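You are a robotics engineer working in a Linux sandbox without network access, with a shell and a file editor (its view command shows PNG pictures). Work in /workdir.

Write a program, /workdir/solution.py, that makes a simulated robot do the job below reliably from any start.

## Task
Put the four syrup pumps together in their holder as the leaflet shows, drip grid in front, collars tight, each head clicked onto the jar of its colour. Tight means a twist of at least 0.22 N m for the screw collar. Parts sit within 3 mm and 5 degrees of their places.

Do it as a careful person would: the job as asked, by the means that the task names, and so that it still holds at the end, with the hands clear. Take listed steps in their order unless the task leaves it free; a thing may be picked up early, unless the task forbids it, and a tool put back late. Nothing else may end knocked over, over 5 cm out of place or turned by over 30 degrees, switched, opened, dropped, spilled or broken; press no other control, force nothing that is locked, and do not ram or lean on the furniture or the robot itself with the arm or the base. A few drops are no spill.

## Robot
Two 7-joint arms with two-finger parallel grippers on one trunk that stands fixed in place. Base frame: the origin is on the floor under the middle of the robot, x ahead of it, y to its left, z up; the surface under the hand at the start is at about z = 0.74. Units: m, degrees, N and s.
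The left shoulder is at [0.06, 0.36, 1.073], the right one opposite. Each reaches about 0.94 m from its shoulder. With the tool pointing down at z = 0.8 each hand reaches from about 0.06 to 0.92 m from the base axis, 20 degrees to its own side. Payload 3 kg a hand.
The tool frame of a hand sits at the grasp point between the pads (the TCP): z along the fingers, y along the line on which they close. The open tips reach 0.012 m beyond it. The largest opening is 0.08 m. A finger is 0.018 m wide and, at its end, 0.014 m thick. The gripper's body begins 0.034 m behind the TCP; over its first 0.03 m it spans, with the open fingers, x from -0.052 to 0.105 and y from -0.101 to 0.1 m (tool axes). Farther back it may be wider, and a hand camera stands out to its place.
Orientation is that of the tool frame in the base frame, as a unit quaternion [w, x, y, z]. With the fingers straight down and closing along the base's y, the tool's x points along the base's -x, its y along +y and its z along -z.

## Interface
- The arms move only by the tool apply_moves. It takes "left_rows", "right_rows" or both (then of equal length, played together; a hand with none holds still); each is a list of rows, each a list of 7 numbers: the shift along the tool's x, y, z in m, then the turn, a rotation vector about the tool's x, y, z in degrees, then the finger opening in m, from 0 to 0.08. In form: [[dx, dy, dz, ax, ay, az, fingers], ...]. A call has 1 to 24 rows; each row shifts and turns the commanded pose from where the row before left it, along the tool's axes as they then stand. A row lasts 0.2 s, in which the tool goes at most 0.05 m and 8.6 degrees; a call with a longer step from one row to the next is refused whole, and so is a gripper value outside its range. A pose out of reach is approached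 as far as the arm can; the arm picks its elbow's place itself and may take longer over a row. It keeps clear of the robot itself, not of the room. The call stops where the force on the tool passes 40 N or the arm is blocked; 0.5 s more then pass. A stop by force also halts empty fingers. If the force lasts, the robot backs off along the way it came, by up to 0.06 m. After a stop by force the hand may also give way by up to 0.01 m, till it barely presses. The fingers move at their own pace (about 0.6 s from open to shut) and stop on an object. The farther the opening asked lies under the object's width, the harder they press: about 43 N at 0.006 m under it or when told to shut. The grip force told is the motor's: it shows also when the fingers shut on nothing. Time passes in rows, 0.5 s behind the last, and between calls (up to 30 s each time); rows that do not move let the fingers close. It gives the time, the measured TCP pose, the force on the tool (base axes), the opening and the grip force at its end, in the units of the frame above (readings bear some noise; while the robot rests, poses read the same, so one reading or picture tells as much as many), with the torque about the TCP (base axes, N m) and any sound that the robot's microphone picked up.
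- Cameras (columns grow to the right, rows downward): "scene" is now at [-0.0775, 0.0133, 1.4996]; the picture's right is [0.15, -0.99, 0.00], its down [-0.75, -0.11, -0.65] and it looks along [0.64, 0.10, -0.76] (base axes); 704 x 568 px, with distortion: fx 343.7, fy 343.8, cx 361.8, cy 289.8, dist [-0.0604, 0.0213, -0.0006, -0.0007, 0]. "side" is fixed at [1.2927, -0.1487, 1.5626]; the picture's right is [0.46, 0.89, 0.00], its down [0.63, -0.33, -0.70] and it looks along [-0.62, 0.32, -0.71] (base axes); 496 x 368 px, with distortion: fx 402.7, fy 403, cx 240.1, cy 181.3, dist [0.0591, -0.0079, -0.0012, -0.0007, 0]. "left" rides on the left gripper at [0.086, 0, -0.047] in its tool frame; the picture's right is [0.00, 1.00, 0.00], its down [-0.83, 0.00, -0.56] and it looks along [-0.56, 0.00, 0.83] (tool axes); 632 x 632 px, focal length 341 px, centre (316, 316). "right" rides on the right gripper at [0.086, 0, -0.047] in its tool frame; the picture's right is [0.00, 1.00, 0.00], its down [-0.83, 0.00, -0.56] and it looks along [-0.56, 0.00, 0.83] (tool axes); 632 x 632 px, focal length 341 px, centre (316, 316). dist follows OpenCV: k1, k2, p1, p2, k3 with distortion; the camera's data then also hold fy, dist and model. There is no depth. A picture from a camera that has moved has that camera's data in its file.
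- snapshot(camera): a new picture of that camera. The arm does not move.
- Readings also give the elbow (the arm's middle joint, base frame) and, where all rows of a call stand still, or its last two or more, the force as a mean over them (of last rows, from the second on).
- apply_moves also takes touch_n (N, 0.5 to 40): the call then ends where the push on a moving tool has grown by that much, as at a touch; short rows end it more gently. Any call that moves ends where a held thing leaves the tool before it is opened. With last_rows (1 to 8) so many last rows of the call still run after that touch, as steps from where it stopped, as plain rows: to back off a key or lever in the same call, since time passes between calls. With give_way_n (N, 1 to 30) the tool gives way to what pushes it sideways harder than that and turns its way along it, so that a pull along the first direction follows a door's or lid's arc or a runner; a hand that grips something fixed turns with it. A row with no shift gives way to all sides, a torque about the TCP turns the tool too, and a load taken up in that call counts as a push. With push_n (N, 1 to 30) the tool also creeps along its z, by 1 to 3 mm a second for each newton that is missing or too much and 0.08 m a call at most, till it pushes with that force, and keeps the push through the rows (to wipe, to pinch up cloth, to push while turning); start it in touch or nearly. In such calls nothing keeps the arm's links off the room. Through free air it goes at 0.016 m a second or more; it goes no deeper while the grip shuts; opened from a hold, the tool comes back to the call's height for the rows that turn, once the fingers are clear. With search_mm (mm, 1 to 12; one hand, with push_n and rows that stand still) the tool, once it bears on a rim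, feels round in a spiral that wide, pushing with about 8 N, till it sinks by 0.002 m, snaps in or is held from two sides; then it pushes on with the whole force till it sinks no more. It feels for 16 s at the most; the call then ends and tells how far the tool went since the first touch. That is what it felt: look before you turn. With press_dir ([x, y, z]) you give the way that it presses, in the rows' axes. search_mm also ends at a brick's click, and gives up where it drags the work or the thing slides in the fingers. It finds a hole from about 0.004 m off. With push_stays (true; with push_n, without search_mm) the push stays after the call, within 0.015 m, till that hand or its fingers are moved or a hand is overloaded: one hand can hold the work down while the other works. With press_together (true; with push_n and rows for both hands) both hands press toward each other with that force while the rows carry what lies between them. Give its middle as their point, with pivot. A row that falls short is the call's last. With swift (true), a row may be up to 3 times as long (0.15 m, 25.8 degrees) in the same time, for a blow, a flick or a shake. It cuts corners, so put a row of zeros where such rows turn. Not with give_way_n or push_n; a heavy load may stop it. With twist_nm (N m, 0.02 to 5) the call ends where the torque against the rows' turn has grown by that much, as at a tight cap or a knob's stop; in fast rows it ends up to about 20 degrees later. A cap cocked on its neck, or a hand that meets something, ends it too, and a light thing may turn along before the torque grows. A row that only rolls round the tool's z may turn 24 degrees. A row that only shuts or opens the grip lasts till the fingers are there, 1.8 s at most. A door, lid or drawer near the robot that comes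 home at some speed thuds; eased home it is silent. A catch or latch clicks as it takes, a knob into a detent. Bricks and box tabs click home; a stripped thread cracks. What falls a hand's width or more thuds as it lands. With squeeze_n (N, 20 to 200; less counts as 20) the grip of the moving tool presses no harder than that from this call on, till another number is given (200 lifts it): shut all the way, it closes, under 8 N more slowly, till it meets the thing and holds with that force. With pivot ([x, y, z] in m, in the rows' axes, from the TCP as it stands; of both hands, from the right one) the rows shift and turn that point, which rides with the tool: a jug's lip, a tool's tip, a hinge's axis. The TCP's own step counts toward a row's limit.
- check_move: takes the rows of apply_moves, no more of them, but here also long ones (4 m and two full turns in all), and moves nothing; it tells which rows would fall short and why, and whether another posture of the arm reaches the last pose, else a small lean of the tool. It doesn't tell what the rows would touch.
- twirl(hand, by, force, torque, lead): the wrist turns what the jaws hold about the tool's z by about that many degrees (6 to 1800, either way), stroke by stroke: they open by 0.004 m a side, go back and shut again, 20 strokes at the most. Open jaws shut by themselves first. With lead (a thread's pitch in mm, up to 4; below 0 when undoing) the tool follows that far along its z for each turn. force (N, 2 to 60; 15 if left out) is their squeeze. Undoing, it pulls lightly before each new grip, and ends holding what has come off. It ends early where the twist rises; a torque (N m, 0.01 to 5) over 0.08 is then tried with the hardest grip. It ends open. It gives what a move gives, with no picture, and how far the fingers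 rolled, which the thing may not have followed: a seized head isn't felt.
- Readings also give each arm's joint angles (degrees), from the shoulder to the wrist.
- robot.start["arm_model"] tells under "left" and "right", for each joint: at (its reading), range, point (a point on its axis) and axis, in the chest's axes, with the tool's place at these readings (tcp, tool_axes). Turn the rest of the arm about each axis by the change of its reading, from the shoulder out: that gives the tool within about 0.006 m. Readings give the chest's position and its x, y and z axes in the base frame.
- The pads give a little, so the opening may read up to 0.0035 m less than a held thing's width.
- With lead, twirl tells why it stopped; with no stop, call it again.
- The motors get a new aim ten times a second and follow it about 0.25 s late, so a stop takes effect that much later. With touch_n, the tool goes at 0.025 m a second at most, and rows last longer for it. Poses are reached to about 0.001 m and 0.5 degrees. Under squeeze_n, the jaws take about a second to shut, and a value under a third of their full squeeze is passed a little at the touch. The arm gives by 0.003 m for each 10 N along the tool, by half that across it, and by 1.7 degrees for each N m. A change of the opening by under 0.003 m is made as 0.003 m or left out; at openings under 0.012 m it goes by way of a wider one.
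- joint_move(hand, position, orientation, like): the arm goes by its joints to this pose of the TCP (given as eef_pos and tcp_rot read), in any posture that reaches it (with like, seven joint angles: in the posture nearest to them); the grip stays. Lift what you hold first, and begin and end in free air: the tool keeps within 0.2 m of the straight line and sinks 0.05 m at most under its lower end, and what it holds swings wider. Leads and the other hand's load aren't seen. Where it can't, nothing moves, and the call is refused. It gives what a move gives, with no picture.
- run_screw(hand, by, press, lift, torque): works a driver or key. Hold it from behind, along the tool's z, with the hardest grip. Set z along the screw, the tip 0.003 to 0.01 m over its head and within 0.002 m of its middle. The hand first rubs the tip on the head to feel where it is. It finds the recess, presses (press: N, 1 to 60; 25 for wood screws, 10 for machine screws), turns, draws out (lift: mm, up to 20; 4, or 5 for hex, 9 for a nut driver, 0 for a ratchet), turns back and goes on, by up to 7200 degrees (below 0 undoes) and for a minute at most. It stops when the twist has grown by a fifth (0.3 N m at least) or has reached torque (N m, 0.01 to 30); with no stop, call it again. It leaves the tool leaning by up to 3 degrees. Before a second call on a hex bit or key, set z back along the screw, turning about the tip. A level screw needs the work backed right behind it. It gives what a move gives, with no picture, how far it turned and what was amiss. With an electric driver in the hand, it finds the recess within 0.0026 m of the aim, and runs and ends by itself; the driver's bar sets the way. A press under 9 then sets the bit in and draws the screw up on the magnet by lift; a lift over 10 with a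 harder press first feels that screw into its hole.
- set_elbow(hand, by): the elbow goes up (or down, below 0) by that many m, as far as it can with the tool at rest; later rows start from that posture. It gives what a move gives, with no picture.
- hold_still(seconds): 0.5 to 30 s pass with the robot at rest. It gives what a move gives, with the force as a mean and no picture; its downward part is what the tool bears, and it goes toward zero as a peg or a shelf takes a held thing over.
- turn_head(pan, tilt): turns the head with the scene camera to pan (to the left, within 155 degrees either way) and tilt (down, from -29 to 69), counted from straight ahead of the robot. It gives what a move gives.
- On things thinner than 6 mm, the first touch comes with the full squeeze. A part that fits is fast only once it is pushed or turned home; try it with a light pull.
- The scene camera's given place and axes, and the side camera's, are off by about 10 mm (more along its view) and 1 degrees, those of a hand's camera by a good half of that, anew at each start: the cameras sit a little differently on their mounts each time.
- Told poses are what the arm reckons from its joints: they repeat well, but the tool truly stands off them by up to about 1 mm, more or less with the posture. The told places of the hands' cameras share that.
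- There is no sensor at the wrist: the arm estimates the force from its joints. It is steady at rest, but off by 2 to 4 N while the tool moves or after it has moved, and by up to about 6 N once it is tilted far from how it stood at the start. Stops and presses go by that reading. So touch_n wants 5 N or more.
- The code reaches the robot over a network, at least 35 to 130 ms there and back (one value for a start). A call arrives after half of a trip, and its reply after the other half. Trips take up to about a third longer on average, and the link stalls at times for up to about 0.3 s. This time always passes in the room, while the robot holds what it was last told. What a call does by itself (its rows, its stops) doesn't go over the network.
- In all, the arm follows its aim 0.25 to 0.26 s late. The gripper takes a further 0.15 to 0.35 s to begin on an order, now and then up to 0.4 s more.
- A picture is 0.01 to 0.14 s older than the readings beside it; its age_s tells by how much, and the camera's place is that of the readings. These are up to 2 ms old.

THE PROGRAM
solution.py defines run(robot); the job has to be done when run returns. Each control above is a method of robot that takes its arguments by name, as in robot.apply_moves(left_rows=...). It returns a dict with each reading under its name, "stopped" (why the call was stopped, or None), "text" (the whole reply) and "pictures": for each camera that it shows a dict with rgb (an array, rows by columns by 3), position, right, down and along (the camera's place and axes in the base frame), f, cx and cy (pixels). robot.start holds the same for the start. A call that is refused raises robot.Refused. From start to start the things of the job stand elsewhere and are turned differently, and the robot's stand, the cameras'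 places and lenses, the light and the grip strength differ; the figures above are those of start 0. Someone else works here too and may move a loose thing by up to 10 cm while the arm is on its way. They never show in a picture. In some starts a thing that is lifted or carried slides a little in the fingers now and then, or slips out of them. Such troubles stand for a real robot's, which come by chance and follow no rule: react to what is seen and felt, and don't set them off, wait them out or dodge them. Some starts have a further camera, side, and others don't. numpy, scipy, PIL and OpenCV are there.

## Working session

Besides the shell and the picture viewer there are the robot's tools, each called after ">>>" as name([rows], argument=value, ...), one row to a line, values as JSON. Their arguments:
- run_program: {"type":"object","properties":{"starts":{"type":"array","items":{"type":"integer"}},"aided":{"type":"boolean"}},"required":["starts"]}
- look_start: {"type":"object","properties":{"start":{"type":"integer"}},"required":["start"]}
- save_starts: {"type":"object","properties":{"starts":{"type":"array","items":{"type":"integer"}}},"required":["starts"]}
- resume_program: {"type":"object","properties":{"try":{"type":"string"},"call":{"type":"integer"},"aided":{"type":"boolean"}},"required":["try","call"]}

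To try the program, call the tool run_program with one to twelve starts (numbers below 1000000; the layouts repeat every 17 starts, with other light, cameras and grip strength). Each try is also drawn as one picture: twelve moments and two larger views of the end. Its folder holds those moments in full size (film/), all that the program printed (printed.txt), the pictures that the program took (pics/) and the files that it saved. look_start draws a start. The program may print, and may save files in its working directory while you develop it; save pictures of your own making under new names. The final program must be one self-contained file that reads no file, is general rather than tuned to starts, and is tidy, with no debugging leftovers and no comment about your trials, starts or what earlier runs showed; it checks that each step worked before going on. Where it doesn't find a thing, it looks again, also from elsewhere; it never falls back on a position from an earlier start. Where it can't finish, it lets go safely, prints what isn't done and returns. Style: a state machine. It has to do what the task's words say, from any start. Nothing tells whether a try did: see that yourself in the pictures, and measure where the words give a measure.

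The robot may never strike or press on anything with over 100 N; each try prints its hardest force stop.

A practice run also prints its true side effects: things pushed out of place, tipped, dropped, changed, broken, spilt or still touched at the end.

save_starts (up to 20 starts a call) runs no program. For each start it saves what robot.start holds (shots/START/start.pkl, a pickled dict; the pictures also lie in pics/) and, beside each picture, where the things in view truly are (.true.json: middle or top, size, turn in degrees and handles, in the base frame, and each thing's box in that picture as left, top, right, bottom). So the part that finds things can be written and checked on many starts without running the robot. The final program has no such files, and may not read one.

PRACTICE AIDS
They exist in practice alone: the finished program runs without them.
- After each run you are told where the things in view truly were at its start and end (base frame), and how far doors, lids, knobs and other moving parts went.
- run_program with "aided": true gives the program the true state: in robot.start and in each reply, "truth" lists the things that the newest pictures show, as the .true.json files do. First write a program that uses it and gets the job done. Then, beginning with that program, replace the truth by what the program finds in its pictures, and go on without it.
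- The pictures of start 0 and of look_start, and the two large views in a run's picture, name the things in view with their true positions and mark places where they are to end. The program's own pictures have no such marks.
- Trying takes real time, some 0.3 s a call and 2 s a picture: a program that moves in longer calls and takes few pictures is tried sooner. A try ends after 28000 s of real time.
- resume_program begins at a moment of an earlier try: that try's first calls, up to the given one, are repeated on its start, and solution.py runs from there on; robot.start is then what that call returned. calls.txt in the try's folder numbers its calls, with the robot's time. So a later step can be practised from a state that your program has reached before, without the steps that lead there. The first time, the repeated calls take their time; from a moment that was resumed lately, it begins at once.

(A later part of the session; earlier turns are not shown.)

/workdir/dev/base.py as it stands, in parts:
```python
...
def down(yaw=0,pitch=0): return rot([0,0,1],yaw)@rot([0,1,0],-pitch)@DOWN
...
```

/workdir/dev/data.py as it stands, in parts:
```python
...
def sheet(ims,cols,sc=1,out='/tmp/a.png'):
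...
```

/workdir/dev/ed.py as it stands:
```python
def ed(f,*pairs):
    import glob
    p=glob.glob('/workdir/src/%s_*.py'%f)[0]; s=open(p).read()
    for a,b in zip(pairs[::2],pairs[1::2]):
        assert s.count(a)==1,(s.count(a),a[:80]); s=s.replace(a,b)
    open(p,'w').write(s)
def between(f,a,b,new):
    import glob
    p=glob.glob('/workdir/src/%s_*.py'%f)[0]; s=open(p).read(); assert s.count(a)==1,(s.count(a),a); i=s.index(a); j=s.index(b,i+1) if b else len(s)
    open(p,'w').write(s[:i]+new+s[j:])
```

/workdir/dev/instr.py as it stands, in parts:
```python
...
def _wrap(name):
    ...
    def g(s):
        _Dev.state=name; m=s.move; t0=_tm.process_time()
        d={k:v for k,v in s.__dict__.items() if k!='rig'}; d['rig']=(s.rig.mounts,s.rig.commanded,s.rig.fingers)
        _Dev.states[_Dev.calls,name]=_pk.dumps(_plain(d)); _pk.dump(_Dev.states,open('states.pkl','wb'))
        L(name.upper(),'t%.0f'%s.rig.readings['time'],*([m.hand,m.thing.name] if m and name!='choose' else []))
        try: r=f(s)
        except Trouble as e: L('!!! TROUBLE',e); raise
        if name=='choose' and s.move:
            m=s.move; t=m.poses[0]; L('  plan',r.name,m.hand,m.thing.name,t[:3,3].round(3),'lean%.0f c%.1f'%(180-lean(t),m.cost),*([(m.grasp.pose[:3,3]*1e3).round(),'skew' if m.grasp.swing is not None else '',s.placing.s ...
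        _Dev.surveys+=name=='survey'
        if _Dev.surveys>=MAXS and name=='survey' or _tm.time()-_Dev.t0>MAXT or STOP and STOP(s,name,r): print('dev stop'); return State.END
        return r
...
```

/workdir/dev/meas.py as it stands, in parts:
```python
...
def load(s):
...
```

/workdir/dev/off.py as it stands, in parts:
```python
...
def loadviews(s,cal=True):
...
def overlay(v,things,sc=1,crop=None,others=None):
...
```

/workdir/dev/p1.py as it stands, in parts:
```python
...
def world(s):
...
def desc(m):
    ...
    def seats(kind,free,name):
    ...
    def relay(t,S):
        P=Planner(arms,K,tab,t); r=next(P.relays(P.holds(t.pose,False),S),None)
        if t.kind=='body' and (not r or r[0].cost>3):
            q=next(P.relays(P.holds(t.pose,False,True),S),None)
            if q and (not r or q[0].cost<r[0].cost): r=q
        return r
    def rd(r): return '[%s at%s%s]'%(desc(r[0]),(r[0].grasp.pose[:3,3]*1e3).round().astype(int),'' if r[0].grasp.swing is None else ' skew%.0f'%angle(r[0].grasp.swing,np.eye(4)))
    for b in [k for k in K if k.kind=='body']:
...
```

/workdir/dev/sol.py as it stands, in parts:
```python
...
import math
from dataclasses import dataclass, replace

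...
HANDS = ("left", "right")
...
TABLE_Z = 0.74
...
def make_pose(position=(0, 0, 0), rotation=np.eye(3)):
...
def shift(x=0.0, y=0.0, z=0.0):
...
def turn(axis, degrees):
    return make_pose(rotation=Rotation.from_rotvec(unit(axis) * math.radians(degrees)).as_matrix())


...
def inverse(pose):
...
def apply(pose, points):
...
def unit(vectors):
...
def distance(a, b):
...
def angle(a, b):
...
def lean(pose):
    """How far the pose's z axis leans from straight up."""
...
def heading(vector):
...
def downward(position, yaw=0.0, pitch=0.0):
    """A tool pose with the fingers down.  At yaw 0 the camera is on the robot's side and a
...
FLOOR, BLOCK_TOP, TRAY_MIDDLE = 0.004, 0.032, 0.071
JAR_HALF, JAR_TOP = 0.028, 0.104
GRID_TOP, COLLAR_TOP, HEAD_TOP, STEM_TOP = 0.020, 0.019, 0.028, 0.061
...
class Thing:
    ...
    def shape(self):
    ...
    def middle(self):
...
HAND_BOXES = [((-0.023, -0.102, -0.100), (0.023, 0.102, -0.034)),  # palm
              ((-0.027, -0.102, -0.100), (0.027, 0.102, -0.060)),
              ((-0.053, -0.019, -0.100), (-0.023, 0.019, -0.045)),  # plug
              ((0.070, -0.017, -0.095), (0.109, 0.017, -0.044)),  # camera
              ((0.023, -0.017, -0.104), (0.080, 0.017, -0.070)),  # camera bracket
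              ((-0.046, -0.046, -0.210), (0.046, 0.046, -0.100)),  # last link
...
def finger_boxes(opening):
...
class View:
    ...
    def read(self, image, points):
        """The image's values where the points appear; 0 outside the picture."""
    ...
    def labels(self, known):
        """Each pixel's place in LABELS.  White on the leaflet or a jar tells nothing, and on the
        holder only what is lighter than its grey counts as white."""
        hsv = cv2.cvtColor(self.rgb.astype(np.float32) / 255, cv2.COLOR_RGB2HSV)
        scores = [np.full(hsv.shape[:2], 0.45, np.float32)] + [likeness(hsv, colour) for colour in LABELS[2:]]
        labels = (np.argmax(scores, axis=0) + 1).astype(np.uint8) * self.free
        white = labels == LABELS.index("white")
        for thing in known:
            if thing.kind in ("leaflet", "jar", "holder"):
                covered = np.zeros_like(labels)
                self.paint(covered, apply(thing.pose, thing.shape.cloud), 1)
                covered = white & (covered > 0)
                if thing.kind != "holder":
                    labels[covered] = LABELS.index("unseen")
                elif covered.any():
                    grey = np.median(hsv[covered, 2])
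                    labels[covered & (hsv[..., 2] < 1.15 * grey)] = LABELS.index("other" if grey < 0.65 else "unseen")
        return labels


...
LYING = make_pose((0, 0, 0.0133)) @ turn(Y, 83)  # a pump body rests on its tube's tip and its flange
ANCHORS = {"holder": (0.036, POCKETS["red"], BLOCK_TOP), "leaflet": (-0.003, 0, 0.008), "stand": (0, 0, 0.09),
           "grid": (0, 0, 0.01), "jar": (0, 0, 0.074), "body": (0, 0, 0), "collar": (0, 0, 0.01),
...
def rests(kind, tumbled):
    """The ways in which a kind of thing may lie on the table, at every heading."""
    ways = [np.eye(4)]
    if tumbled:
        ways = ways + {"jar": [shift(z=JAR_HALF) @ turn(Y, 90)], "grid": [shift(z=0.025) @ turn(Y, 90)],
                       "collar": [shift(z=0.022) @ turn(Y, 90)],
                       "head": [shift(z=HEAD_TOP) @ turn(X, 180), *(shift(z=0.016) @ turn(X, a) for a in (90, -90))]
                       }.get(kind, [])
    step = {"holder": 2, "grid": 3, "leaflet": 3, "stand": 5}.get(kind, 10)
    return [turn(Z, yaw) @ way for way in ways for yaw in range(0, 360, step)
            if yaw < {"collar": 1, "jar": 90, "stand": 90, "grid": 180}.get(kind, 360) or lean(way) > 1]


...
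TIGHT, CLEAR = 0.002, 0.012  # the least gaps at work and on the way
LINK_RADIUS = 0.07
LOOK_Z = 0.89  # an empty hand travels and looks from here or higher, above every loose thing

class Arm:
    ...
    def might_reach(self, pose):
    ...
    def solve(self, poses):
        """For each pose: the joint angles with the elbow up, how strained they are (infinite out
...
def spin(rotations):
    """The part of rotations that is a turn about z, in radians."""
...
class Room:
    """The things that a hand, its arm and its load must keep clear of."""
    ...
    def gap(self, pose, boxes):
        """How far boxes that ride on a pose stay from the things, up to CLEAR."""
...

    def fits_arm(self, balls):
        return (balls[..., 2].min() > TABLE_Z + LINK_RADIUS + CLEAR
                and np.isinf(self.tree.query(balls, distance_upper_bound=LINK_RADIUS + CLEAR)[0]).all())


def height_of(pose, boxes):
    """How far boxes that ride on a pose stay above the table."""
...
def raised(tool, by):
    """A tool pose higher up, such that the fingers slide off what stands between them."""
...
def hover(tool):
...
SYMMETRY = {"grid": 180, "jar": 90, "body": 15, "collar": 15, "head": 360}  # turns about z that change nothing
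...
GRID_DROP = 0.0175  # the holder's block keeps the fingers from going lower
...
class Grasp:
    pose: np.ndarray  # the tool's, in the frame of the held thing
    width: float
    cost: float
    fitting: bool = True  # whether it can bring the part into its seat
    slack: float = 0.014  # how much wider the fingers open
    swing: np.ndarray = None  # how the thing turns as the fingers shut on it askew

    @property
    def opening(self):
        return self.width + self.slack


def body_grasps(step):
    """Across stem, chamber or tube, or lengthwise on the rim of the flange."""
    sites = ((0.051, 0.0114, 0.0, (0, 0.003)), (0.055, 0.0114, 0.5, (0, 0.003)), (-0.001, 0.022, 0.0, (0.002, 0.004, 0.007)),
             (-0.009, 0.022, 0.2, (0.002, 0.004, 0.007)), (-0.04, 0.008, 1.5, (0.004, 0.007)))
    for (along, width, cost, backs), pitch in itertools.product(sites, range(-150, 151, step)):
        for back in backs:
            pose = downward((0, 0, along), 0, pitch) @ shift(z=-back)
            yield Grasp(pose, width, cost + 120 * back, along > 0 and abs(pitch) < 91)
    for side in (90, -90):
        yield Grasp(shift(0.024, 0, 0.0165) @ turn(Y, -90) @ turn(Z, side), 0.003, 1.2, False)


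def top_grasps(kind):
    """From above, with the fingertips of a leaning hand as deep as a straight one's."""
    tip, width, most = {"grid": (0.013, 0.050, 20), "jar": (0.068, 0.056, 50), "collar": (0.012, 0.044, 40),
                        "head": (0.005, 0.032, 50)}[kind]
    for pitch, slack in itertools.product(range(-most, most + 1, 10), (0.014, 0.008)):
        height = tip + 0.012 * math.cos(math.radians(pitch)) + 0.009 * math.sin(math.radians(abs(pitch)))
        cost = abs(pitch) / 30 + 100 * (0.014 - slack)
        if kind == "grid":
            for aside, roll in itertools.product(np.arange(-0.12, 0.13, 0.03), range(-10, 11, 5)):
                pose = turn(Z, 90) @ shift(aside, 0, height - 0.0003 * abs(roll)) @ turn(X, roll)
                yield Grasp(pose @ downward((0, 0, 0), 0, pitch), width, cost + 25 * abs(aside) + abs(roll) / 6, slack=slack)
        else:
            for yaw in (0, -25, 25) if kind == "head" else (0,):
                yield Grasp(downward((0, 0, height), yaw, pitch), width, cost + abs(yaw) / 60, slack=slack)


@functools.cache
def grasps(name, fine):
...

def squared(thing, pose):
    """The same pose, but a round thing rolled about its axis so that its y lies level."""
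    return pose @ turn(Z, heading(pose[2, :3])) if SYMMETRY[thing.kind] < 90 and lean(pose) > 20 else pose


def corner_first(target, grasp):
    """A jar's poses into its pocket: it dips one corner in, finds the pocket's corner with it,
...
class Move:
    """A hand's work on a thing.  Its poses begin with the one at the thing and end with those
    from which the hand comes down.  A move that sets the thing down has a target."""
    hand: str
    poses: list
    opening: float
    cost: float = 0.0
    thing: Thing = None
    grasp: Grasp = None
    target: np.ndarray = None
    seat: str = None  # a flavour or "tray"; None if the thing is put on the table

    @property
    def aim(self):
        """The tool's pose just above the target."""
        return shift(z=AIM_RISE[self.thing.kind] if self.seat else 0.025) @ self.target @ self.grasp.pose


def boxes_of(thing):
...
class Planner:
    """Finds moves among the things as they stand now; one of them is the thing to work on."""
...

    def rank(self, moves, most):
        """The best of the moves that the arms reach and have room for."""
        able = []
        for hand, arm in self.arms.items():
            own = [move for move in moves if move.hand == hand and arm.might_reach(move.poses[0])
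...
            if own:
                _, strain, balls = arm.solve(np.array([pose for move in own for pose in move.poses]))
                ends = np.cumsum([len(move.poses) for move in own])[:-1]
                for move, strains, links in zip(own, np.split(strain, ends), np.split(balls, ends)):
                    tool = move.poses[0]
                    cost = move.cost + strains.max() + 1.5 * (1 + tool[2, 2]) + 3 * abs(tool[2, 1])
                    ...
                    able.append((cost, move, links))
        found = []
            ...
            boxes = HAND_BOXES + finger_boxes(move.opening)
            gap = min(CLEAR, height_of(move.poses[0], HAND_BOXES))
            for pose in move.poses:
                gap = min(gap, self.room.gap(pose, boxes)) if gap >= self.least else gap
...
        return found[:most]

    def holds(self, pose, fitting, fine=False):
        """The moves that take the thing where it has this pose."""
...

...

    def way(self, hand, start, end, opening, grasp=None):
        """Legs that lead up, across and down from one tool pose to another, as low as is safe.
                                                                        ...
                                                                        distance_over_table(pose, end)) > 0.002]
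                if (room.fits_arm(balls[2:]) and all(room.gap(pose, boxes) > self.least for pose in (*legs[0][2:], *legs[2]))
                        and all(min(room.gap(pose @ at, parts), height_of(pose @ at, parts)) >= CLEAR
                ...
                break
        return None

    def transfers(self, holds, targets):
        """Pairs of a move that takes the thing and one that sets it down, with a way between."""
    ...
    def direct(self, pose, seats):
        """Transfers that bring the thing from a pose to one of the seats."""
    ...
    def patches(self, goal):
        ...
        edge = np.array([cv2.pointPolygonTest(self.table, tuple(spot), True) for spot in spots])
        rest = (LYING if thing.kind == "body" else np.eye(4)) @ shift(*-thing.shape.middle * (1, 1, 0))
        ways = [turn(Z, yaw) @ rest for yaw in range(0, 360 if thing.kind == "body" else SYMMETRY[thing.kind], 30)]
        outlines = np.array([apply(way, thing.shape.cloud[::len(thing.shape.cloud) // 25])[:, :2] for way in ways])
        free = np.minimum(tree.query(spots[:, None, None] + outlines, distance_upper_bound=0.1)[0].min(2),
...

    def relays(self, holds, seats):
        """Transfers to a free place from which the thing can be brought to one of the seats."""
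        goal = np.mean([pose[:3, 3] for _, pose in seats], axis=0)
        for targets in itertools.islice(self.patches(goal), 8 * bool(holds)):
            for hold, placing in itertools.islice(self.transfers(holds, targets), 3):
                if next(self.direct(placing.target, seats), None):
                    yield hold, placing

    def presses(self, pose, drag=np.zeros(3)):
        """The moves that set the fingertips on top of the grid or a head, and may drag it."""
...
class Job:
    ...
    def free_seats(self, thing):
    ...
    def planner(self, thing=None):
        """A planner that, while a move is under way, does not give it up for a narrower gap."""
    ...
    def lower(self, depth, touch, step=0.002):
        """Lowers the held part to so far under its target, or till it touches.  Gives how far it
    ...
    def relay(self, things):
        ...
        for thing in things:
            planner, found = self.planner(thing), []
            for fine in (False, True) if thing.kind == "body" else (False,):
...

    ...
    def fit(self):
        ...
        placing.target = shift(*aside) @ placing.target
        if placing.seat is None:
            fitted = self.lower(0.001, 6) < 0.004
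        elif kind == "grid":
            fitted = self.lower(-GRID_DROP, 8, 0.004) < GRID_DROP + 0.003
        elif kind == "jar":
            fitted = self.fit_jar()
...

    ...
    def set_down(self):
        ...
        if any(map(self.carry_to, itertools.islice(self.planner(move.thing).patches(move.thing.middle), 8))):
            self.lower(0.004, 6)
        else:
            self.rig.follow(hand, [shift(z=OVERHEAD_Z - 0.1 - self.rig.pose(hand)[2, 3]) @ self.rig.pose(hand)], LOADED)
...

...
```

View /tmp/a.png

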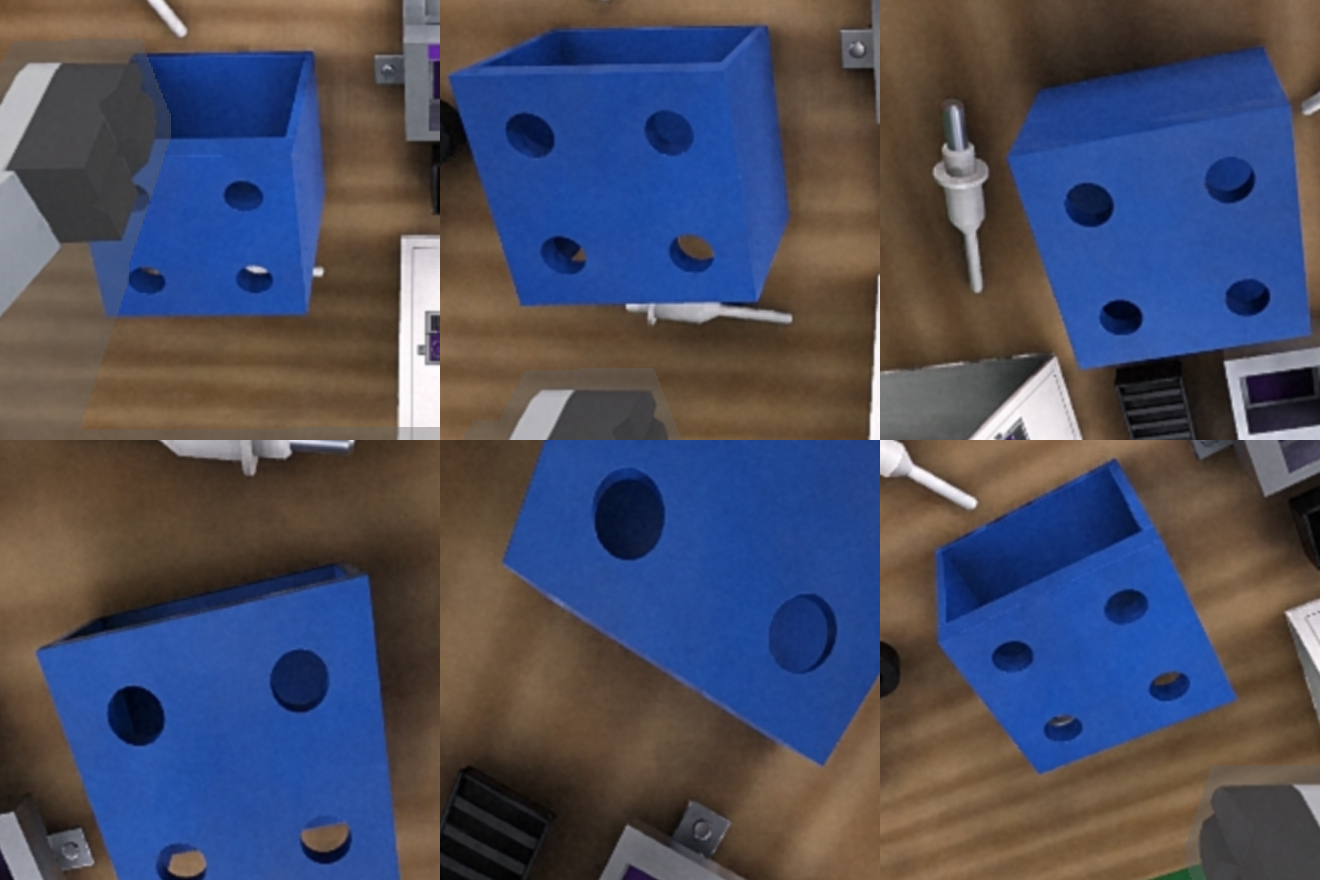

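```bash
cd /workdir/dev; cat > e2.py <<'E'
from ed import *
ed('e','LINK_RADIUS = 0.07\n','LINK_RADIUS = 0.06\n',
'''    def fits_arm(self, balls):
        return (balls[..., 2].min() > TABLE_Z + LINK_RADIUS + CLEAR
                and np.isinf(self.tree.query(balls, distance_upper_bound=LINK_RADIUS + CLEAR)[0]).all())
''','''    def arm_gap(self, balls):
        """Half of how far the links stay from table and things, as their posture is not sure."""
        nearest = self.tree.query(balls, distance_upper_bound=LINK_RADIUS + 2 * CLEAR)[0].min()
        return (min(nearest, balls[..., 2].min() - TABLE_Z) - LINK_RADIUS) / 2
''')
between('e','def body_grasps(step):','def top_grasps','''def body_grasps():
    """Across stem, chamber or tube, or lengthwise on the rim of the flange."""
    sites = ((0.051, 0.0114, 0.0, (0, 0.003)), (0.055, 0.0114, 0.5, (0, 0.003)), (-0.001, 0.022, 0.0, (0.002, 0.004, 0.007)),
             (-0.009, 0.022, 0.2, (0.002, 0.004, 0.007)), (-0.04, 0.008, 1.5, (0.004, 0.007)))
    for (along, width, cost, backs), pitch in itertools.product(sites, range(-150, 151, 15)):
        for back in backs:
            pose = downward((0, 0, along), 0, pitch) @ shift(z=-back)
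            yield Grasp(pose, width, cost + 120 * back, along > 0 and abs(pitch) < 91)
    for side in (90, -90):
        yield Grasp(shift(0.024, 0, 0.0165) @ turn(Y, -90) @ turn(Z, side), 0.003, 1.2, False)


# Where the fingers can pinch a lying pump body: width, cost, their turn from crosswise, and the
# ranges of the place along it, the tool's stand-off and side step, its pitch, roll and skew, and
# the fingers' slack.
PINCH_SITES = [(width, cost, side + flip, np.array([along, back, aside, pitch, (-55, 55), (-35, 35), (0.008, 0.034)]).T)
               for width, cost, side, along, back, aside, pitch in (
                   (0.0114, 0.3, 0, (0.043, 0.058), (0, 0.008), (0, 0), (-60, 60)),
                   (0.022, 0.0, 0, (-0.013, 0.001), (0.001, 0.008), (0, 0), (-60, 60)),
                   (0.008, 1.5, 0, (-0.06, -0.036), (0.004, 0.009), (0, 0), (-60, 60)),
                   (0.003, -1.6, 90, (0.0165, 0.0165), (0.0235, 0.0245), (-0.005, 0.005), (0, 0)))
               for flip in (0, 180)]


def pinch(width, cost, side, along, back, aside, pitch, roll, skew, slack):
    """A grasp on a lying pump body, which turns into line as the fingers shut on it askew."""
    pose = shift(z=along) @ turn(Z, roll) @ turn(Y, -90) @ turn(Z, side) @ turn(Y, pitch) @ shift(aside, 0, -back)
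    cost += 120 * back + 100 * abs(aside) + abs(skew) / 20 + 100 * max(0, 0.014 - slack)
    return Grasp(pose, width, cost, False, slack, shift(z=along) @ turn(X, skew) @ shift(z=-along))


''')
between('e','@functools.cache','def squared','''def turning_grasps(kind):
    """Aslant on a collar or head: from its top to stand it up, from its foot to lay it down."""
    top, width = {"collar": (0.0175, 0.044), "head": (0.025, 0.032)}[kind]
    crest = np.outer(np.arange(0, top, 0.001), Z)
    yaws = [side + by for side in (-90, 90) for by in (-20, -10, 0, 10, 20)] if kind == "head" else [0]
    for along, back, yaw, pitch, sign in itertools.product(np.arange(0.002, top, 0.003), (0, 0.003, 0.006, 0.009), yaws,
                                                           (*range(30, 61, 5), *range(120, 136, 5)), (-1, 1)):
        pose = downward((0, 0, along), yaw, sign * pitch) @ shift(z=-back)
        held = np.sum((abs(apply(inverse(pose), crest) - 0.003 * Z) < 0.008).all(1))  # mm of it between the pads
        if held >= 6:
            yield Grasp(pose, width, 8 / held, False)


@functools.cache
def bulk(name):
    return Room([Thing(name, np.eye(4))])


def spares(name, tool, opening):
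    """Whether an open hand keeps off the part between its fingers."""
    return bulk(name).gap(tool, HAND_BOXES) > 0.003 and bulk(name).gap(tool, finger_boxes(opening)) > 0.0005


@functools.cache
def grasps(name, turning):
    """The ways to hold a part that keep the rest of the hand off it."""
    kind = Thing(name).kind
    found = turning_grasps(kind) if turning else body_grasps() if kind == "body" else top_grasps(kind)
    return [replace(grasp, pose=turn(Z, yaw) @ grasp.pose) for grasp in found if spares(name, grasp.pose, grasp.width + 0.005)
            for yaw in range(0, 360, min(SYMMETRY[kind], 180))]


''')
ed('e','''    seat: str = None  # a flavour or "tray"; None if the thing is put on the table
''','''    seat: str = None  # a flavour or "tray"; None if the thing is put on the table
    drop: float = 0.0  # how far above the target the fingers have to let go
''',
'''    def rank(self, moves, most):
        """The best of the moves that the arms reach and have room for."""
        able = []
''','''    def rank(self, moves, most, overlap_allowed=0.0):
        """The best of the moves that the arms reach and have room for."""
        able, least = [], self.least - overlap_allowed
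''',
'''            gap = min(CLEAR, height_of(move.poses[0], HAND_BOXES))
''','''            gap = min(CLEAR, height_of(move.poses[0], HAND_BOXES), self.room.arm_gap(links))
''',
'''if gap >= self.least else gap
            if gap >= self.least and self.room.fits_arm(links):
                bisect.insort(found, replace(move, cost=cost + 0.005 / max(gap, TIGHT) - 0.005 / CLEAR), key=cost_of)
''','''if gap >= least else gap
            if gap >= least:
                cost += 0.005 / max(gap, TIGHT) - 0.005 / CLEAR + 1000 * max(0, TIGHT - gap)
                bisect.insort(found, replace(move, cost=cost), key=cost_of)
''')
between('e','    def holds(self','    def way(','''    def takes(self, pose, choice):
        """The moves that take the thing with one of these grasps, where it has this pose."""
        pose, moves = squared(self.thing, pose), []
        for grasp in choice:
            tool = pose @ grasp.swing @ grasp.pose
            if tool[2, 2] < -0.4 and abs(tool[2, 1]) < 0.4:
                poses = [tool, raised(tool, 0.03), hover(tool)]
                moves += [Move(hand, poses, grasp.opening, grasp.cost, self.thing, grasp) for hand in HANDS]
        return moves

    def holds(self, pose, fitting, turning=False):
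        choice = [grasp for grasp in grasps(self.thing.name, turning) if grasp.fitting or not fitting]
        return self.rank(self.takes(pose, choice), 600)

    def pinches(self):
        """Holds on a pump body in a tight place, bred from random ones."""
        pose, chance, found = squared(self.thing, self.thing.pose), np.random.default_rng(len(self.failed)), []
        for *site, (low, high) in PINCH_SITES:
            genes, best = chance.uniform(0, 1, (400, len(low))), []
            for spread in (0.12, 0.1, 0.07, 0.05, 0.04, 0.03, 0.02, 0):
                tried = {pinch(*site, *(low + gene * (high - low))): gene for gene in genes}
                best = self.rank([move for move in self.takes(pose, tried) if self.arms[move.hand].might_reach(move.poses[0])
                                  and spares("body", move.grasp.swing @ move.grasp.pose, move.opening - 0.006)
                                  and spares("body", move.grasp.pose, move.opening - 0.003)
                                  and self.room.gap(pose @ move.grasp.swing, boxes_of(self.thing)) > -0.001], 5, 0.04)
                genes = [np.clip(tried[move.grasp] + spread * bool(k) * chance.normal(size=len(low)), 0, 1)
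                         for move in best for k in range(20)]
            found += self.takes(pose, [move.grasp for move in best])
        return self.rank(found, 40)

    def placings(self, holds, targets):
        """The moves that bring the held thing to one of the targets, pairs of seat and pose."""
        kind, moves = self.thing.kind, []
        turns = np.array([turn(Z, yaw) for yaw in range(0, 360, SYMMETRY[kind])])
        for hold, (seat, pose) in itertools.product(holds, targets):
            tools, opening = pose @ turns @ hold.grasp.pose, hold.grasp.width + 0.01
            for k in np.flatnonzero((tools[:, 2, 2] < 0.1) & (abs(tools[:, 2, 1]) < 0.2)):
                drop = max(GRID_DROP * (seat == "tray"), 0.0025 - height_of(tools[k], HAND_BOXES + finger_boxes(opening)))
                turning = abs(spin(tools[k, :3, :3] @ hold.poses[0][:3, :3].T))
                cost = hold.cost + 0.1 * turning + 0.5 * distance(tools[k], hold.poses[0]) + 200 * drop * (seat is None)
                move = replace(hold, target=pose @ turns[k], seat=seat, opening=opening, cost=cost, drop=drop)
                move.poses = [shift(z=drop) @ tools[k], move.aim]
                if seat and kind == "jar":
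                    move.poses.append(corner_first(move.target, move.grasp)[3] @ move.grasp.pose)
                moves += [move] * bool(seat or drop < 0.012)
        return self.rank(moves, 4)

''')
ed('e','''                if (room.fits_arm(balls[2:]) and all(''','''                if (room.arm_gap(balls[2:]) > self.least and room.arm_gap(balls[len(legs[0]):-len(legs[2])]) > CLEAR
                        and all(''',
'''        rest = (LYING if thing.kind == "body" else np.eye(4)) @ shift(*-thing.shape.middle * (1, 1, 0))
        ways = [turn(Z, yaw) @ rest for yaw in range(0, 360 if thing.kind == "body" else SYMMETRY[thing.kind], 30)]
''','''        resting = [LYING] if thing.kind == "body" else ON_SIDE[thing.kind] if lean(thing.pose) > 135 else [np.eye(4)]
        ways = [turn(Z, yaw) @ shift(*-apply(way, thing.shape.middle)[:2]) @ way
                for way in resting for yaw in range(0, 360 if lean(way) else SYMMETRY[thing.kind], 30)]
''',
'''        """Transfers to a free place from which the thing can be brought to one of the seats."""
''','''        """Transfers to a free place from which the thing can be brought to one of the seats, or
        at least is no longer upside down."""
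''',
'''                if next(self.direct(placing.target, seats), None):
''','''                if self.thing.kind != "body" and lean(placing.target) > 45 or next(self.direct(placing.target, seats), None):
''',
'''    swing: np.ndarray = None  # how''','''    swing: np.ndarray = field(default_factory=make_pose)  # how''')
ed('a','import dataclass, replace','import dataclass, field, replace')
ed('d','''ANCHORS = {''','''ON_SIDE = {"jar": [shift(z=JAR_HALF) @ turn(Y, 90)], "grid": [shift(z=0.025) @ turn(Y, 90)],
           "collar": [shift(z=0.022) @ turn(Y, 90)], "head": [shift(z=0.016) @ turn(X, side) for side in (90, -90)]}
ON_TOP = {"collar": [shift(z=COLLAR_TOP) @ turn(X, 180)], "head": [shift(z=HEAD_TOP) @ turn(X, 180)]}
ANCHORS = {''')
between('d','''    ways = [np.eye(4)]
    if tumbled''','    step = {','''    ways = ON_SIDE[kind] + ON_TOP.get(kind, []) if tumbled else [np.eye(4)]
''')
ed('d','.get(kind, 360) or lean(way) > 1]','.get(kind, 360) or 1 < lean(way) < 179]')
between('g','''            planner, found = self.planner(thing), []''','        return None\n\n    def choose_fast','''            planner, seats = self.planner(thing), self.free_seats(thing)
            turning = thing.kind in ON_TOP and lean(thing.pose) > 60
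            found = list(itertools.islice(planner.relays(planner.holds(thing.pose, False, turning), seats), 1))
            if thing.kind == "body" and not (found and found[0][0].cost < 3):
                found += itertools.islice(planner.relays(planner.pinches(), seats), 1)
            if found:
                return min(found, key=lambda pair: pair[0].cost)
''')
ed('g','''        if placing.seat is None:
            fitted = self.lower(0.001, 6) < 0.004
        elif kind == "grid":
            fitted = self.lower(-GRID_DROP, 8, 0.004) < GRID_DROP + 0.003
''','''        if placing.seat is None:
            fitted = self.lower(0.001 - placing.drop, 6) < placing.drop + 0.004
        elif kind == "grid":
            fitted = self.lower(-placing.drop, 8, 0.004) < placing.drop + 0.003
''')
ed('g','''            self.lower(0.004, 6)
        else:''','''            self.lower(0.002 - self.placing.drop, 6)
        else:''')
E
python e2.py; sed -i "s/'skew' if m.grasp.swing is not None else ''/'skew%.0f'%angle(m.grasp.swing,np.eye(4))/" instr.py
python - <<'E'
s=open('p1.py').read()
s=s.replace("P.holds(t.pose,False,True)","P.pinches()").replace("'' if r[0].grasp.swing is None else ' skew%.0f'%angle(r[0].grasp.swing,np.eye(4))","' skew%.0f gap%.1f'%(angle(r[0].grasp.swing,np.eye(4)),1e3*min(Room([k for k in K if k is not r[0].thing]).gap(p,HAND_BOXES+finger_boxes(r[0].opening)) for p in r[0].poses))")
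open('p1.py','w').write(s)
E
(timeout 560 python p1.py 1 12 3 & timeout 560 python p1.py 13 15 9; wait) 2>&1 | cut -c1-420
```

```text
13 aside[r lean31 roll-6 c2.1 at[ 21 -12  16] skew0 gap7.6] aside[r lean15 roll-7 c3.3 at[24 -2 16] skew7 gap6.5] |grid 3.8[r lean20 roll0 c2.0 at[ 0  0 27] skew0 gap5.2] |jar 0.2 0.1 0.6 0.9 |body 1.6 1.7 1.4 2.5 |collar 0.9 0.8 0.8 1.4 |head 0.4 0.5 0.3 1.0 t 22
1 aside[r lean1 roll1 c1.3 at[24  0 16] skew0 gap12.0] ASIDE FAIL [ 0.935 -0.288  0.752] aside[r lean46 roll-8 c2.3 at[ 17 -17  16] skew0 gap12.0] |grid 2.7[l lean20 roll0 c1.1 at[ 0  0 27] skew0 gap7.8] |jar 0.1 0.1 0.6 0.9 |body 1.7 3.3 1.4 FAIL [array([ 0.935, -0.288,  0.752])] |collar 0.1 0.8 0.9 1.2 |head 0.5 0.3 0.3 0.9 t 25
15 aside[r lean5 roll-0 c0.3 at[ 2  0 -1] skew0 gap12.0] aside[r lean20 roll-11 c3.6 at[ 3  1 59] skew28 gap4.8] |grid 3.5[l lean11 roll5 c2.4 at[ 0  0 25] skew0 gap5.0] |jar 0.1 0.1 1.3 0.9 |body 3.0 1.5 1.4 3.2 |collar 0.8 0.7 1.0 1.3 |head 0.2 0.5 0.2 1.2 t 23
12 ASIDE FAIL [ 0.908 -0.18   0.753] |grid SLIDE[ 0.03 -0.    0.  ] 1.7[l lean0 roll0 c0.0 at[ 0  0 25] skew0 gap12.0] |jar 0.1 0.1 0.3 0.3 |body 1.9 1.3 1.6 FAIL [array([ 0.908, -0.18 ,  0.753])] |collar 1.4 0.7 0.7 0.9 |head 0.5 0.5 0.3 0.7 t 31
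3 aside[r lean29 roll7 c2.9 at[ 21 -12  16] skew16 gap10.9] aside[r lean1 roll1 c1.3 at[24  0 16] skew0 gap12.0] aside[l lean7 roll7 c1.7 at[24  0 16] skew0 gap9.2] |grid 3.1[l lean5 roll5 c2.0 at[ 0  0 24] skew0 gap3.8] |jar 0.2 0.1 0.3 0.4 |body 1.6 1.5 1.4 2.3 |collar 0.7 0.7 1.5 1.2 |head 0.3 0.5 0.2 0.3 t 24
9 aside[l lean8 roll-0 c0.3 at[ 2  0 -1] skew0 gap12.0] aside[r lean12 roll-0 c1.8 at[6 0 0] skew18 gap11.3] aside[l lean45 roll-0 c0.4 at[ 0  0 51] skew0 gap12.0] aside[l lean15 roll-3 c1.6 at[23 -6 16] skew0 gap10.3] |grid SLIDE[0.03  0.001 0.   ] 2.7[l lean5 roll5 c1.5 at[ 0  0 24] skew0 gap5.9] |jar 0.2 0.2 0.4 0.3 |body 1.3 2.7 1.3 2.5 |collar 0.8 0.8 1.0 0.8 |head 0.2 0.3 0.6 0.5 t 47
```

```bash
cd /workdir/dev; cat > p4.py <<'E'
from p1 import *
cases={1:[0.935,-0.288],3:[0.917,-0.235],9:[0.857,-0.177],11:[0.812,-0.174],12:[0.908,-0.18],13:[0.9,-0.297],15:[0.882,-0.319]}
for s in map(int,sys.argv[1:]):
    p=cases[s]; arms,K,tab=world(s); b=min([k for k in K if k.kind=='body'],key=lambda k:np.linalg.norm(k.middle[:2]-p))
    P=Planner(arms,K,tab,b,least=-0.03); arm=arms['right']; t0=time.time(); H=P.pinches(); seen=set()
    print(s,len(H),'t%.0f'%(time.time()-t0)); P.least=TIGHT
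    for m in H:
        g=m.grasp; key=(g.width,np.sign(g.pose[1,1]+g.pose[2,1]))
        if key in seen: continue
        seen.add(key); bx=HAND_BOXES+finger_boxes(g.opening); t=m.poses[0]; q,st,bl=arm.solve(np.array(m.poses))
        print('  c%.1f at%s skew%.0f lean%.0f roll%.0f op%.0f h%.1f gaps %s q4 %s arm %.1f'%(m.cost,(g.pose[:3,3]*1e3).round(),angle(g.swing,np.eye(4)),180-lean(t),np.degrees(t[2,1]),g.opening*1e3,1e3*height_of(t,bx),np.array([P.room.gap(x,bx) for x in m.poses]).round(4)*1e3,np.degrees(q[:,3]).round(),1e3*P.room.arm_gap(bl)),
           P.way('right',m.poses[1],downward((0.5,-0.3,0.8),heading(-t[:3,0])),g.opening,g) is not None)
E
python p4.py 1 12
```

```text
1 20 t12
  c2.4 at[ 6. -0.  5.] skew1 lean25 roll-3 op56 h2.9 gaps [12. 12. 12.] q4 [35. 44. 54.] arm 5.9 True
  c8.0 at[ 4. -1. 47.] skew2 lean10 roll-7 op40 h6.9 gaps [-1.8  2.  12. ] q4 [33. 41. 47.] arm 74.7 True
  c14.3 at[ 1. -0. 51.] skew0 lean23 roll0 op38 h6.0 gaps [-7.  -9.7 12. ] q4 [66. 69. 74.] arm 8.1 False
  c20.2 at[ 1. -0.  1.] skew2 lean35 roll5 op44 h-12.2 gaps [-15.1 -15.1  12. ] q4 [47. 54. 64.] arm -12.7 False
12 30 t6
  c2.4 at[  6.  -0. -15.] skew10 lean27 roll-3 op46 h1.7 gaps [ 9.3 12.  12. ] q4 [39. 47. 56.] arm 7.2 True
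  c3.3 at[  5.  -0. -41.] skew19 lean20 roll0 op27 h-0.5 gaps [11.2 12.  12. ] q4 [47. 51. 58.] arm 55.4 True
  c3.6 at[  5.  -1. -12.] skew29 lean25 roll4 op47 h-0.2 gaps [12. 12. 12.] q4 [38. 46. 55.] arm 5.4 True
  c3.9 at[  5.  -0. -58.] skew29 lean15 roll0 op27 h-2.0 gaps [12. 12. 12.] q4 [49. 53. 59.] arm 62.8 True
  c16.1 at[ 20. -14.  16.] skew6 lean38 roll6 op15 h2.4 gaps [ 4.2  5.2 12. ] q4 [34. 46. 55.] arm -8.5 True
  c16.1 at[ 18. -17.  16.] skew6 lean37 roll-6 op15 h16.2 gaps [ 3. 12. 12.] q4 [36. 46. 55.] arm -8.4 True
```

```bash
cd /workdir/dev; cat > e3.py <<'E'
from ed import *
ed('e','''            own = [move for move in moves if move.hand == hand and arm.might_reach(move.poses[0])
                   and height_of(move.poses[0], HAND_BOXES + finger_boxes(move.opening)) >= self.least]
''','''            own = [move for move in moves if move.hand == hand and arm.might_reach(move.poses[0])]
''',
'''            gap = min(CLEAR, height_of(move.poses[0], HAND_BOXES), self.room.arm_gap(links))
''','''            tips = height_of(move.poses[0], boxes)
            gap = min(CLEAR if tips >= TIGHT else tips, height_of(move.poses[0], HAND_BOXES), self.room.arm_gap(links))
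''','(400, len(low))','(900, len(low))')
ed('a','''    return make_pose(rotation=Rotation.from_rotvec(unit(axis) * math.radians(degrees)).as_matrix())
''','''    return make_pose(rotation=cv2.Rodrigues(np.multiply(axis, math.radians(degrees) / math.hypot(*axis)))[0])
''')
E
python e3.py; sed -i 's/,least=-0.03//' p4.py; python p4.py 1 12 & python p4.py 13 15 3; wait
```

```text
1 5 t13
  c3.2 at[6. 0. 3.] skew10 lean26 roll2 op55 h4.1 gaps [ 8.8 12.  12. ] q4 [35. 44. 54.] arm 4.1 True
12 15 t7
  c2.5 at[  6.  -0. -14.] skew12 lean27 roll-1 op48 h2.7 gaps [12. 12. 12.] q4 [36. 45. 54.] arm 7.7 True
  c3.7 at[  8.  -0. -49.] skew19 lean18 roll0 op31 h2.3 gaps [ 9.9 12.  12. ] q4 [48. 52. 58.] arm 60.0 True
  c4.3 at[  8.  -1. -41.] skew30 lean19 roll1 op31 h2.1 gaps [12. 12. 12.] q4 [47. 52. 58.] arm 60.3 True
13 10 t18
  c3.3 at[24. -3. 16.] skew11 lean14 roll-7 op28 h21.2 gaps [ 5.5 12.  12. ] q4 [40. 44. 48.] arm 76.8 True
  c4.0 at[ 4. -1. 58.] skew28 lean18 roll-16 op31 h3.2 gaps [ 5.4  6.  12. ] q4 [40. 52. 56.] arm 65.8 True
15 10 t22
  c3.4 at[ 6.  1. 62.] skew17 lean30 roll-11 op26 h7.8 gaps [ 7.2  6.3 12. ] q4 [47. 55. 59.] arm 61.0 True
  c3.6 at[ 7.  1. 62.] skew17 lean28 roll8 op31 h9.1 gaps [ 6.7  5.7 12. ] q4 [41. 49. 54.] arm 63.9 True
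3 15 t10
  c2.9 at[ 21. -12.  16.] skew17 lean29 roll7 op37 h17.7 gaps [11.9 12.  12. ] q4 [46. 48. 54.] arm 11.9 True
  c3.8 at[ 20. -13.  16.] skew8 lean34 roll-7 op21 h17.2 gaps [ 5.7 12.  12. ] q4 [40. 43. 50.] arm 9.7 False
  c4.9 at[ 7. -1. 56.] skew35 lean26 roll-12 op45 h5.4 gaps [ 3.4 12.  12. ] q4 [70. 73. 77.] arm 4.4 True
```

```bash
cd /workdir/dev; cat > q.py <<'E'
from p1 import *
arms,K,tab=world(10); H=K[0]; G=[k for k in K if k.kind=='grid'][0]; K=[k for k in K if not(k.kind=='body' and k.middle[1]>-0.25 and k.middle[0]>0.6)]
print([(k.name,k.middle) for k in K if k.kind in('jar','leaflet','holder','grid','stand')])
P=Planner(arms,K,tab,G); S=[('tray',H.pose@shift(TRAY_MIDDLE,0,FLOOR))]; print(G.pose)
print('press',[desc(m) for m in P.presses(G.pose)])
for ac in (-0.02,-0.015,-0.01,-0.005,0.005,0.01,0.015,0.02):
    for al in (-0.15,-0.1,-0.05,0,0.05,0.1,0.15):
        d=G.pose[:3,:3]@(ac,al,0); q=shift(*d)@G.pose; t0=time.time(); g=P.room.gap(q,boxes_of(G))
        if g>0.003:
            h=P.holds(q,True); r=next(P.transfers(h,S),None)
            if h: print(ac,al,len(h),desc(h[0]),r and (desc(r[0]),(r[0].grasp.pose[:3,3]*1e3).round(),round(r[1].cost,1)),[desc(m) for m in P.presses(G.pose,d)],'%.1fs'%(time.time()-t0))
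E
python q.py
```

```text
[('holder', array([0.624, 0.149, 0.756])), ('leaflet', array([0.882, 0.062, 0.872])), ('stand', array([ 0.706, -0.161,  0.789])), ('red jar', array([0.866, 0.436, 0.792])), ('yellow jar', array([0.73 , 0.402, 0.792])), ('green jar', array([0.824, 0.568, 0.792])), ('purple jar', array([0.723, 0.494, 0.792])), ('grid', array([0.756, 0.149, 0.75 ]))]
[[ 1.    -0.001  0.     0.756]
 [ 0.001  1.     0.     0.149]
 [ 0.     0.     1.     0.74 ]
 [ 0.     0.     0.     1.   ]]
press ['l lean0 roll0 c0.0']
```

```bash
cd /workdir/dev; cat > q.py <<'E'
from p1 import *
arms,K,tab=world(10); H=K[0]; G=[k for k in K if k.kind=='grid'][0]; K=[k for k in K if not(k.kind=='body' and k.middle[1]>-0.25 and k.middle[0]>0.6)]
print(K[1].pose[:2], H.pose[:2])
P=Planner(arms,K,tab,G,least=-0.02); S=[('tray',H.pose@shift(TRAY_MIDDLE,0,FLOOR))]
for ac,al in ((-0.005,0),(-0.01,0),(-0.015,0),(-0.02,0)):
        d=G.pose[:3,:3]@(ac,al,0); q=shift(*d)@G.pose; 
        h=P.holds(q,True)
        for m in h[:3]: print(ac,desc(m),(m.grasp.pose[:3,3]*1e3).round(),m.opening,[[round(1e3*P.room.gap(p,[b]),1) for b in HAND_BOXES+finger_boxes(m.opening)[:]] for p in m.poses[:1]],[round(1e3*P.room.gap(p,HAND_BOXES),1) for p in m.poses])
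E
python q.py | sed 's/np.float32//g; s/[()]//g; s/12.0/-/g'; python - <<'E'
from off import *
V,m=loadviews(10); K=[Thing(n,p) for n,p in pickle.load(open('../ds/w10.pkl','rb'))]; G=[k for k in K if k.kind=='grid'][0]
sheet([overlay(V[i],K,1,(G.middle+[0,0.08,0],220)) for i in (4,8,10)],3)
E
```

```text
[[-1.     0.026  0.     0.802]
 [-0.026 -1.     0.     0.06 ]] [[-1.     0.003  0.     0.656]
 [-0.003 -1.     0.     0.149]]
-0.005 l lean10 roll10 c9.3 [ -0. -30.  22.] 0.064 [[-2.2, -, -, -, -, -, -, 8.8, -, -, 7.6, -, 2.3, -, 4.7]] [-2.2, -, -]
-0.005 l lean10 roll10 c9.3 [ -0. -90.  22.] 0.064 [[-0.8, -, -, -, -, -, -, 10.1, -, -, 7.5, -, 2.2, -, 4.6]] [-0.8, -, -]
-0.005 r lean10 roll-10 c9.3 [ -0. -90.  22.] 0.064 [[-0.8, -, -, -, -, -, -, -, 10.1, 7.5, -, 2.2, -, 4.6, -]] [-0.8, -, -]
-0.01 l lean10 roll10 c6.4 [ 0.  0. 22.] 0.058 [[1.9, -, -, -, -, -, -, -, 10.3, -, 5.7, -, 0.5, -, 3.2]] [1.9, -, -]
-0.01 l lean14 roll10 c6.5 [ 0.  0. 23.] 0.058 [[1.4, -, -, -, -, -, -, -, 10.2, -, 5.1, -, 0.7, -, 3.2]] [1.4, -, -]
-0.01 l lean14 roll10 c6.6 [ 0.  0. 23.] 0.058 [[1.9, -, -, -, -, -, -, -, 10.3, -, 5.1, -, 0.7, -, 3.4]] [1.9, -, -]
-0.015 l lean5 roll5 c6.8 [ -0. -30.  24.] 0.058 [[-0.3, -, -, -, -, -, -, -, 4.8, -, 0.5, -, 1.7, -, 8.7]] [-0.3, -, -]
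-0.015 l lean5 roll5 c7.0 [ 0.  0. 24.] 0.064 [[-1.3, 11.6, -, -, -, -, -, -, 1.8, -, -1.8, -, 1.0, -, 8.3]] [-1.3, -, -]
-0.015 l lean5 roll5 c7.1 [ 0.  0. 24.] 0.058 [[-1.3, 11.6, -, -, -, -, -, -, 4.8, -, 0.5, -, 1.7, -, 8.7]] [-1.3, -, -]
-0.02 l lean20 roll0 c7.5 [ 0.  0. 27.] 0.064 [[-2.3, 5.4, -, -, -, -, -, -, -2.6, -, -2.0, -, 1.3, -, -]] [-2.3, 7.3, -]
-0.02 l lean20 roll0 c7.7 [ 0.  0. 27.] 0.058 [[-2.3, 5.4, -, -, -, -, -, -, -1.1, -, -2.0, -, 1.3, -, -]] [-2.3, 7.3, -]
-0.02 l lean10 roll0 c7.8 [ 0.  0. 26.] 0.058 [[-2.5, 7.1, -, -, -, -, -, -, -1.1, -, -2.7, -, 1.3, -, -]] [-2.5, 9.5, -]
```

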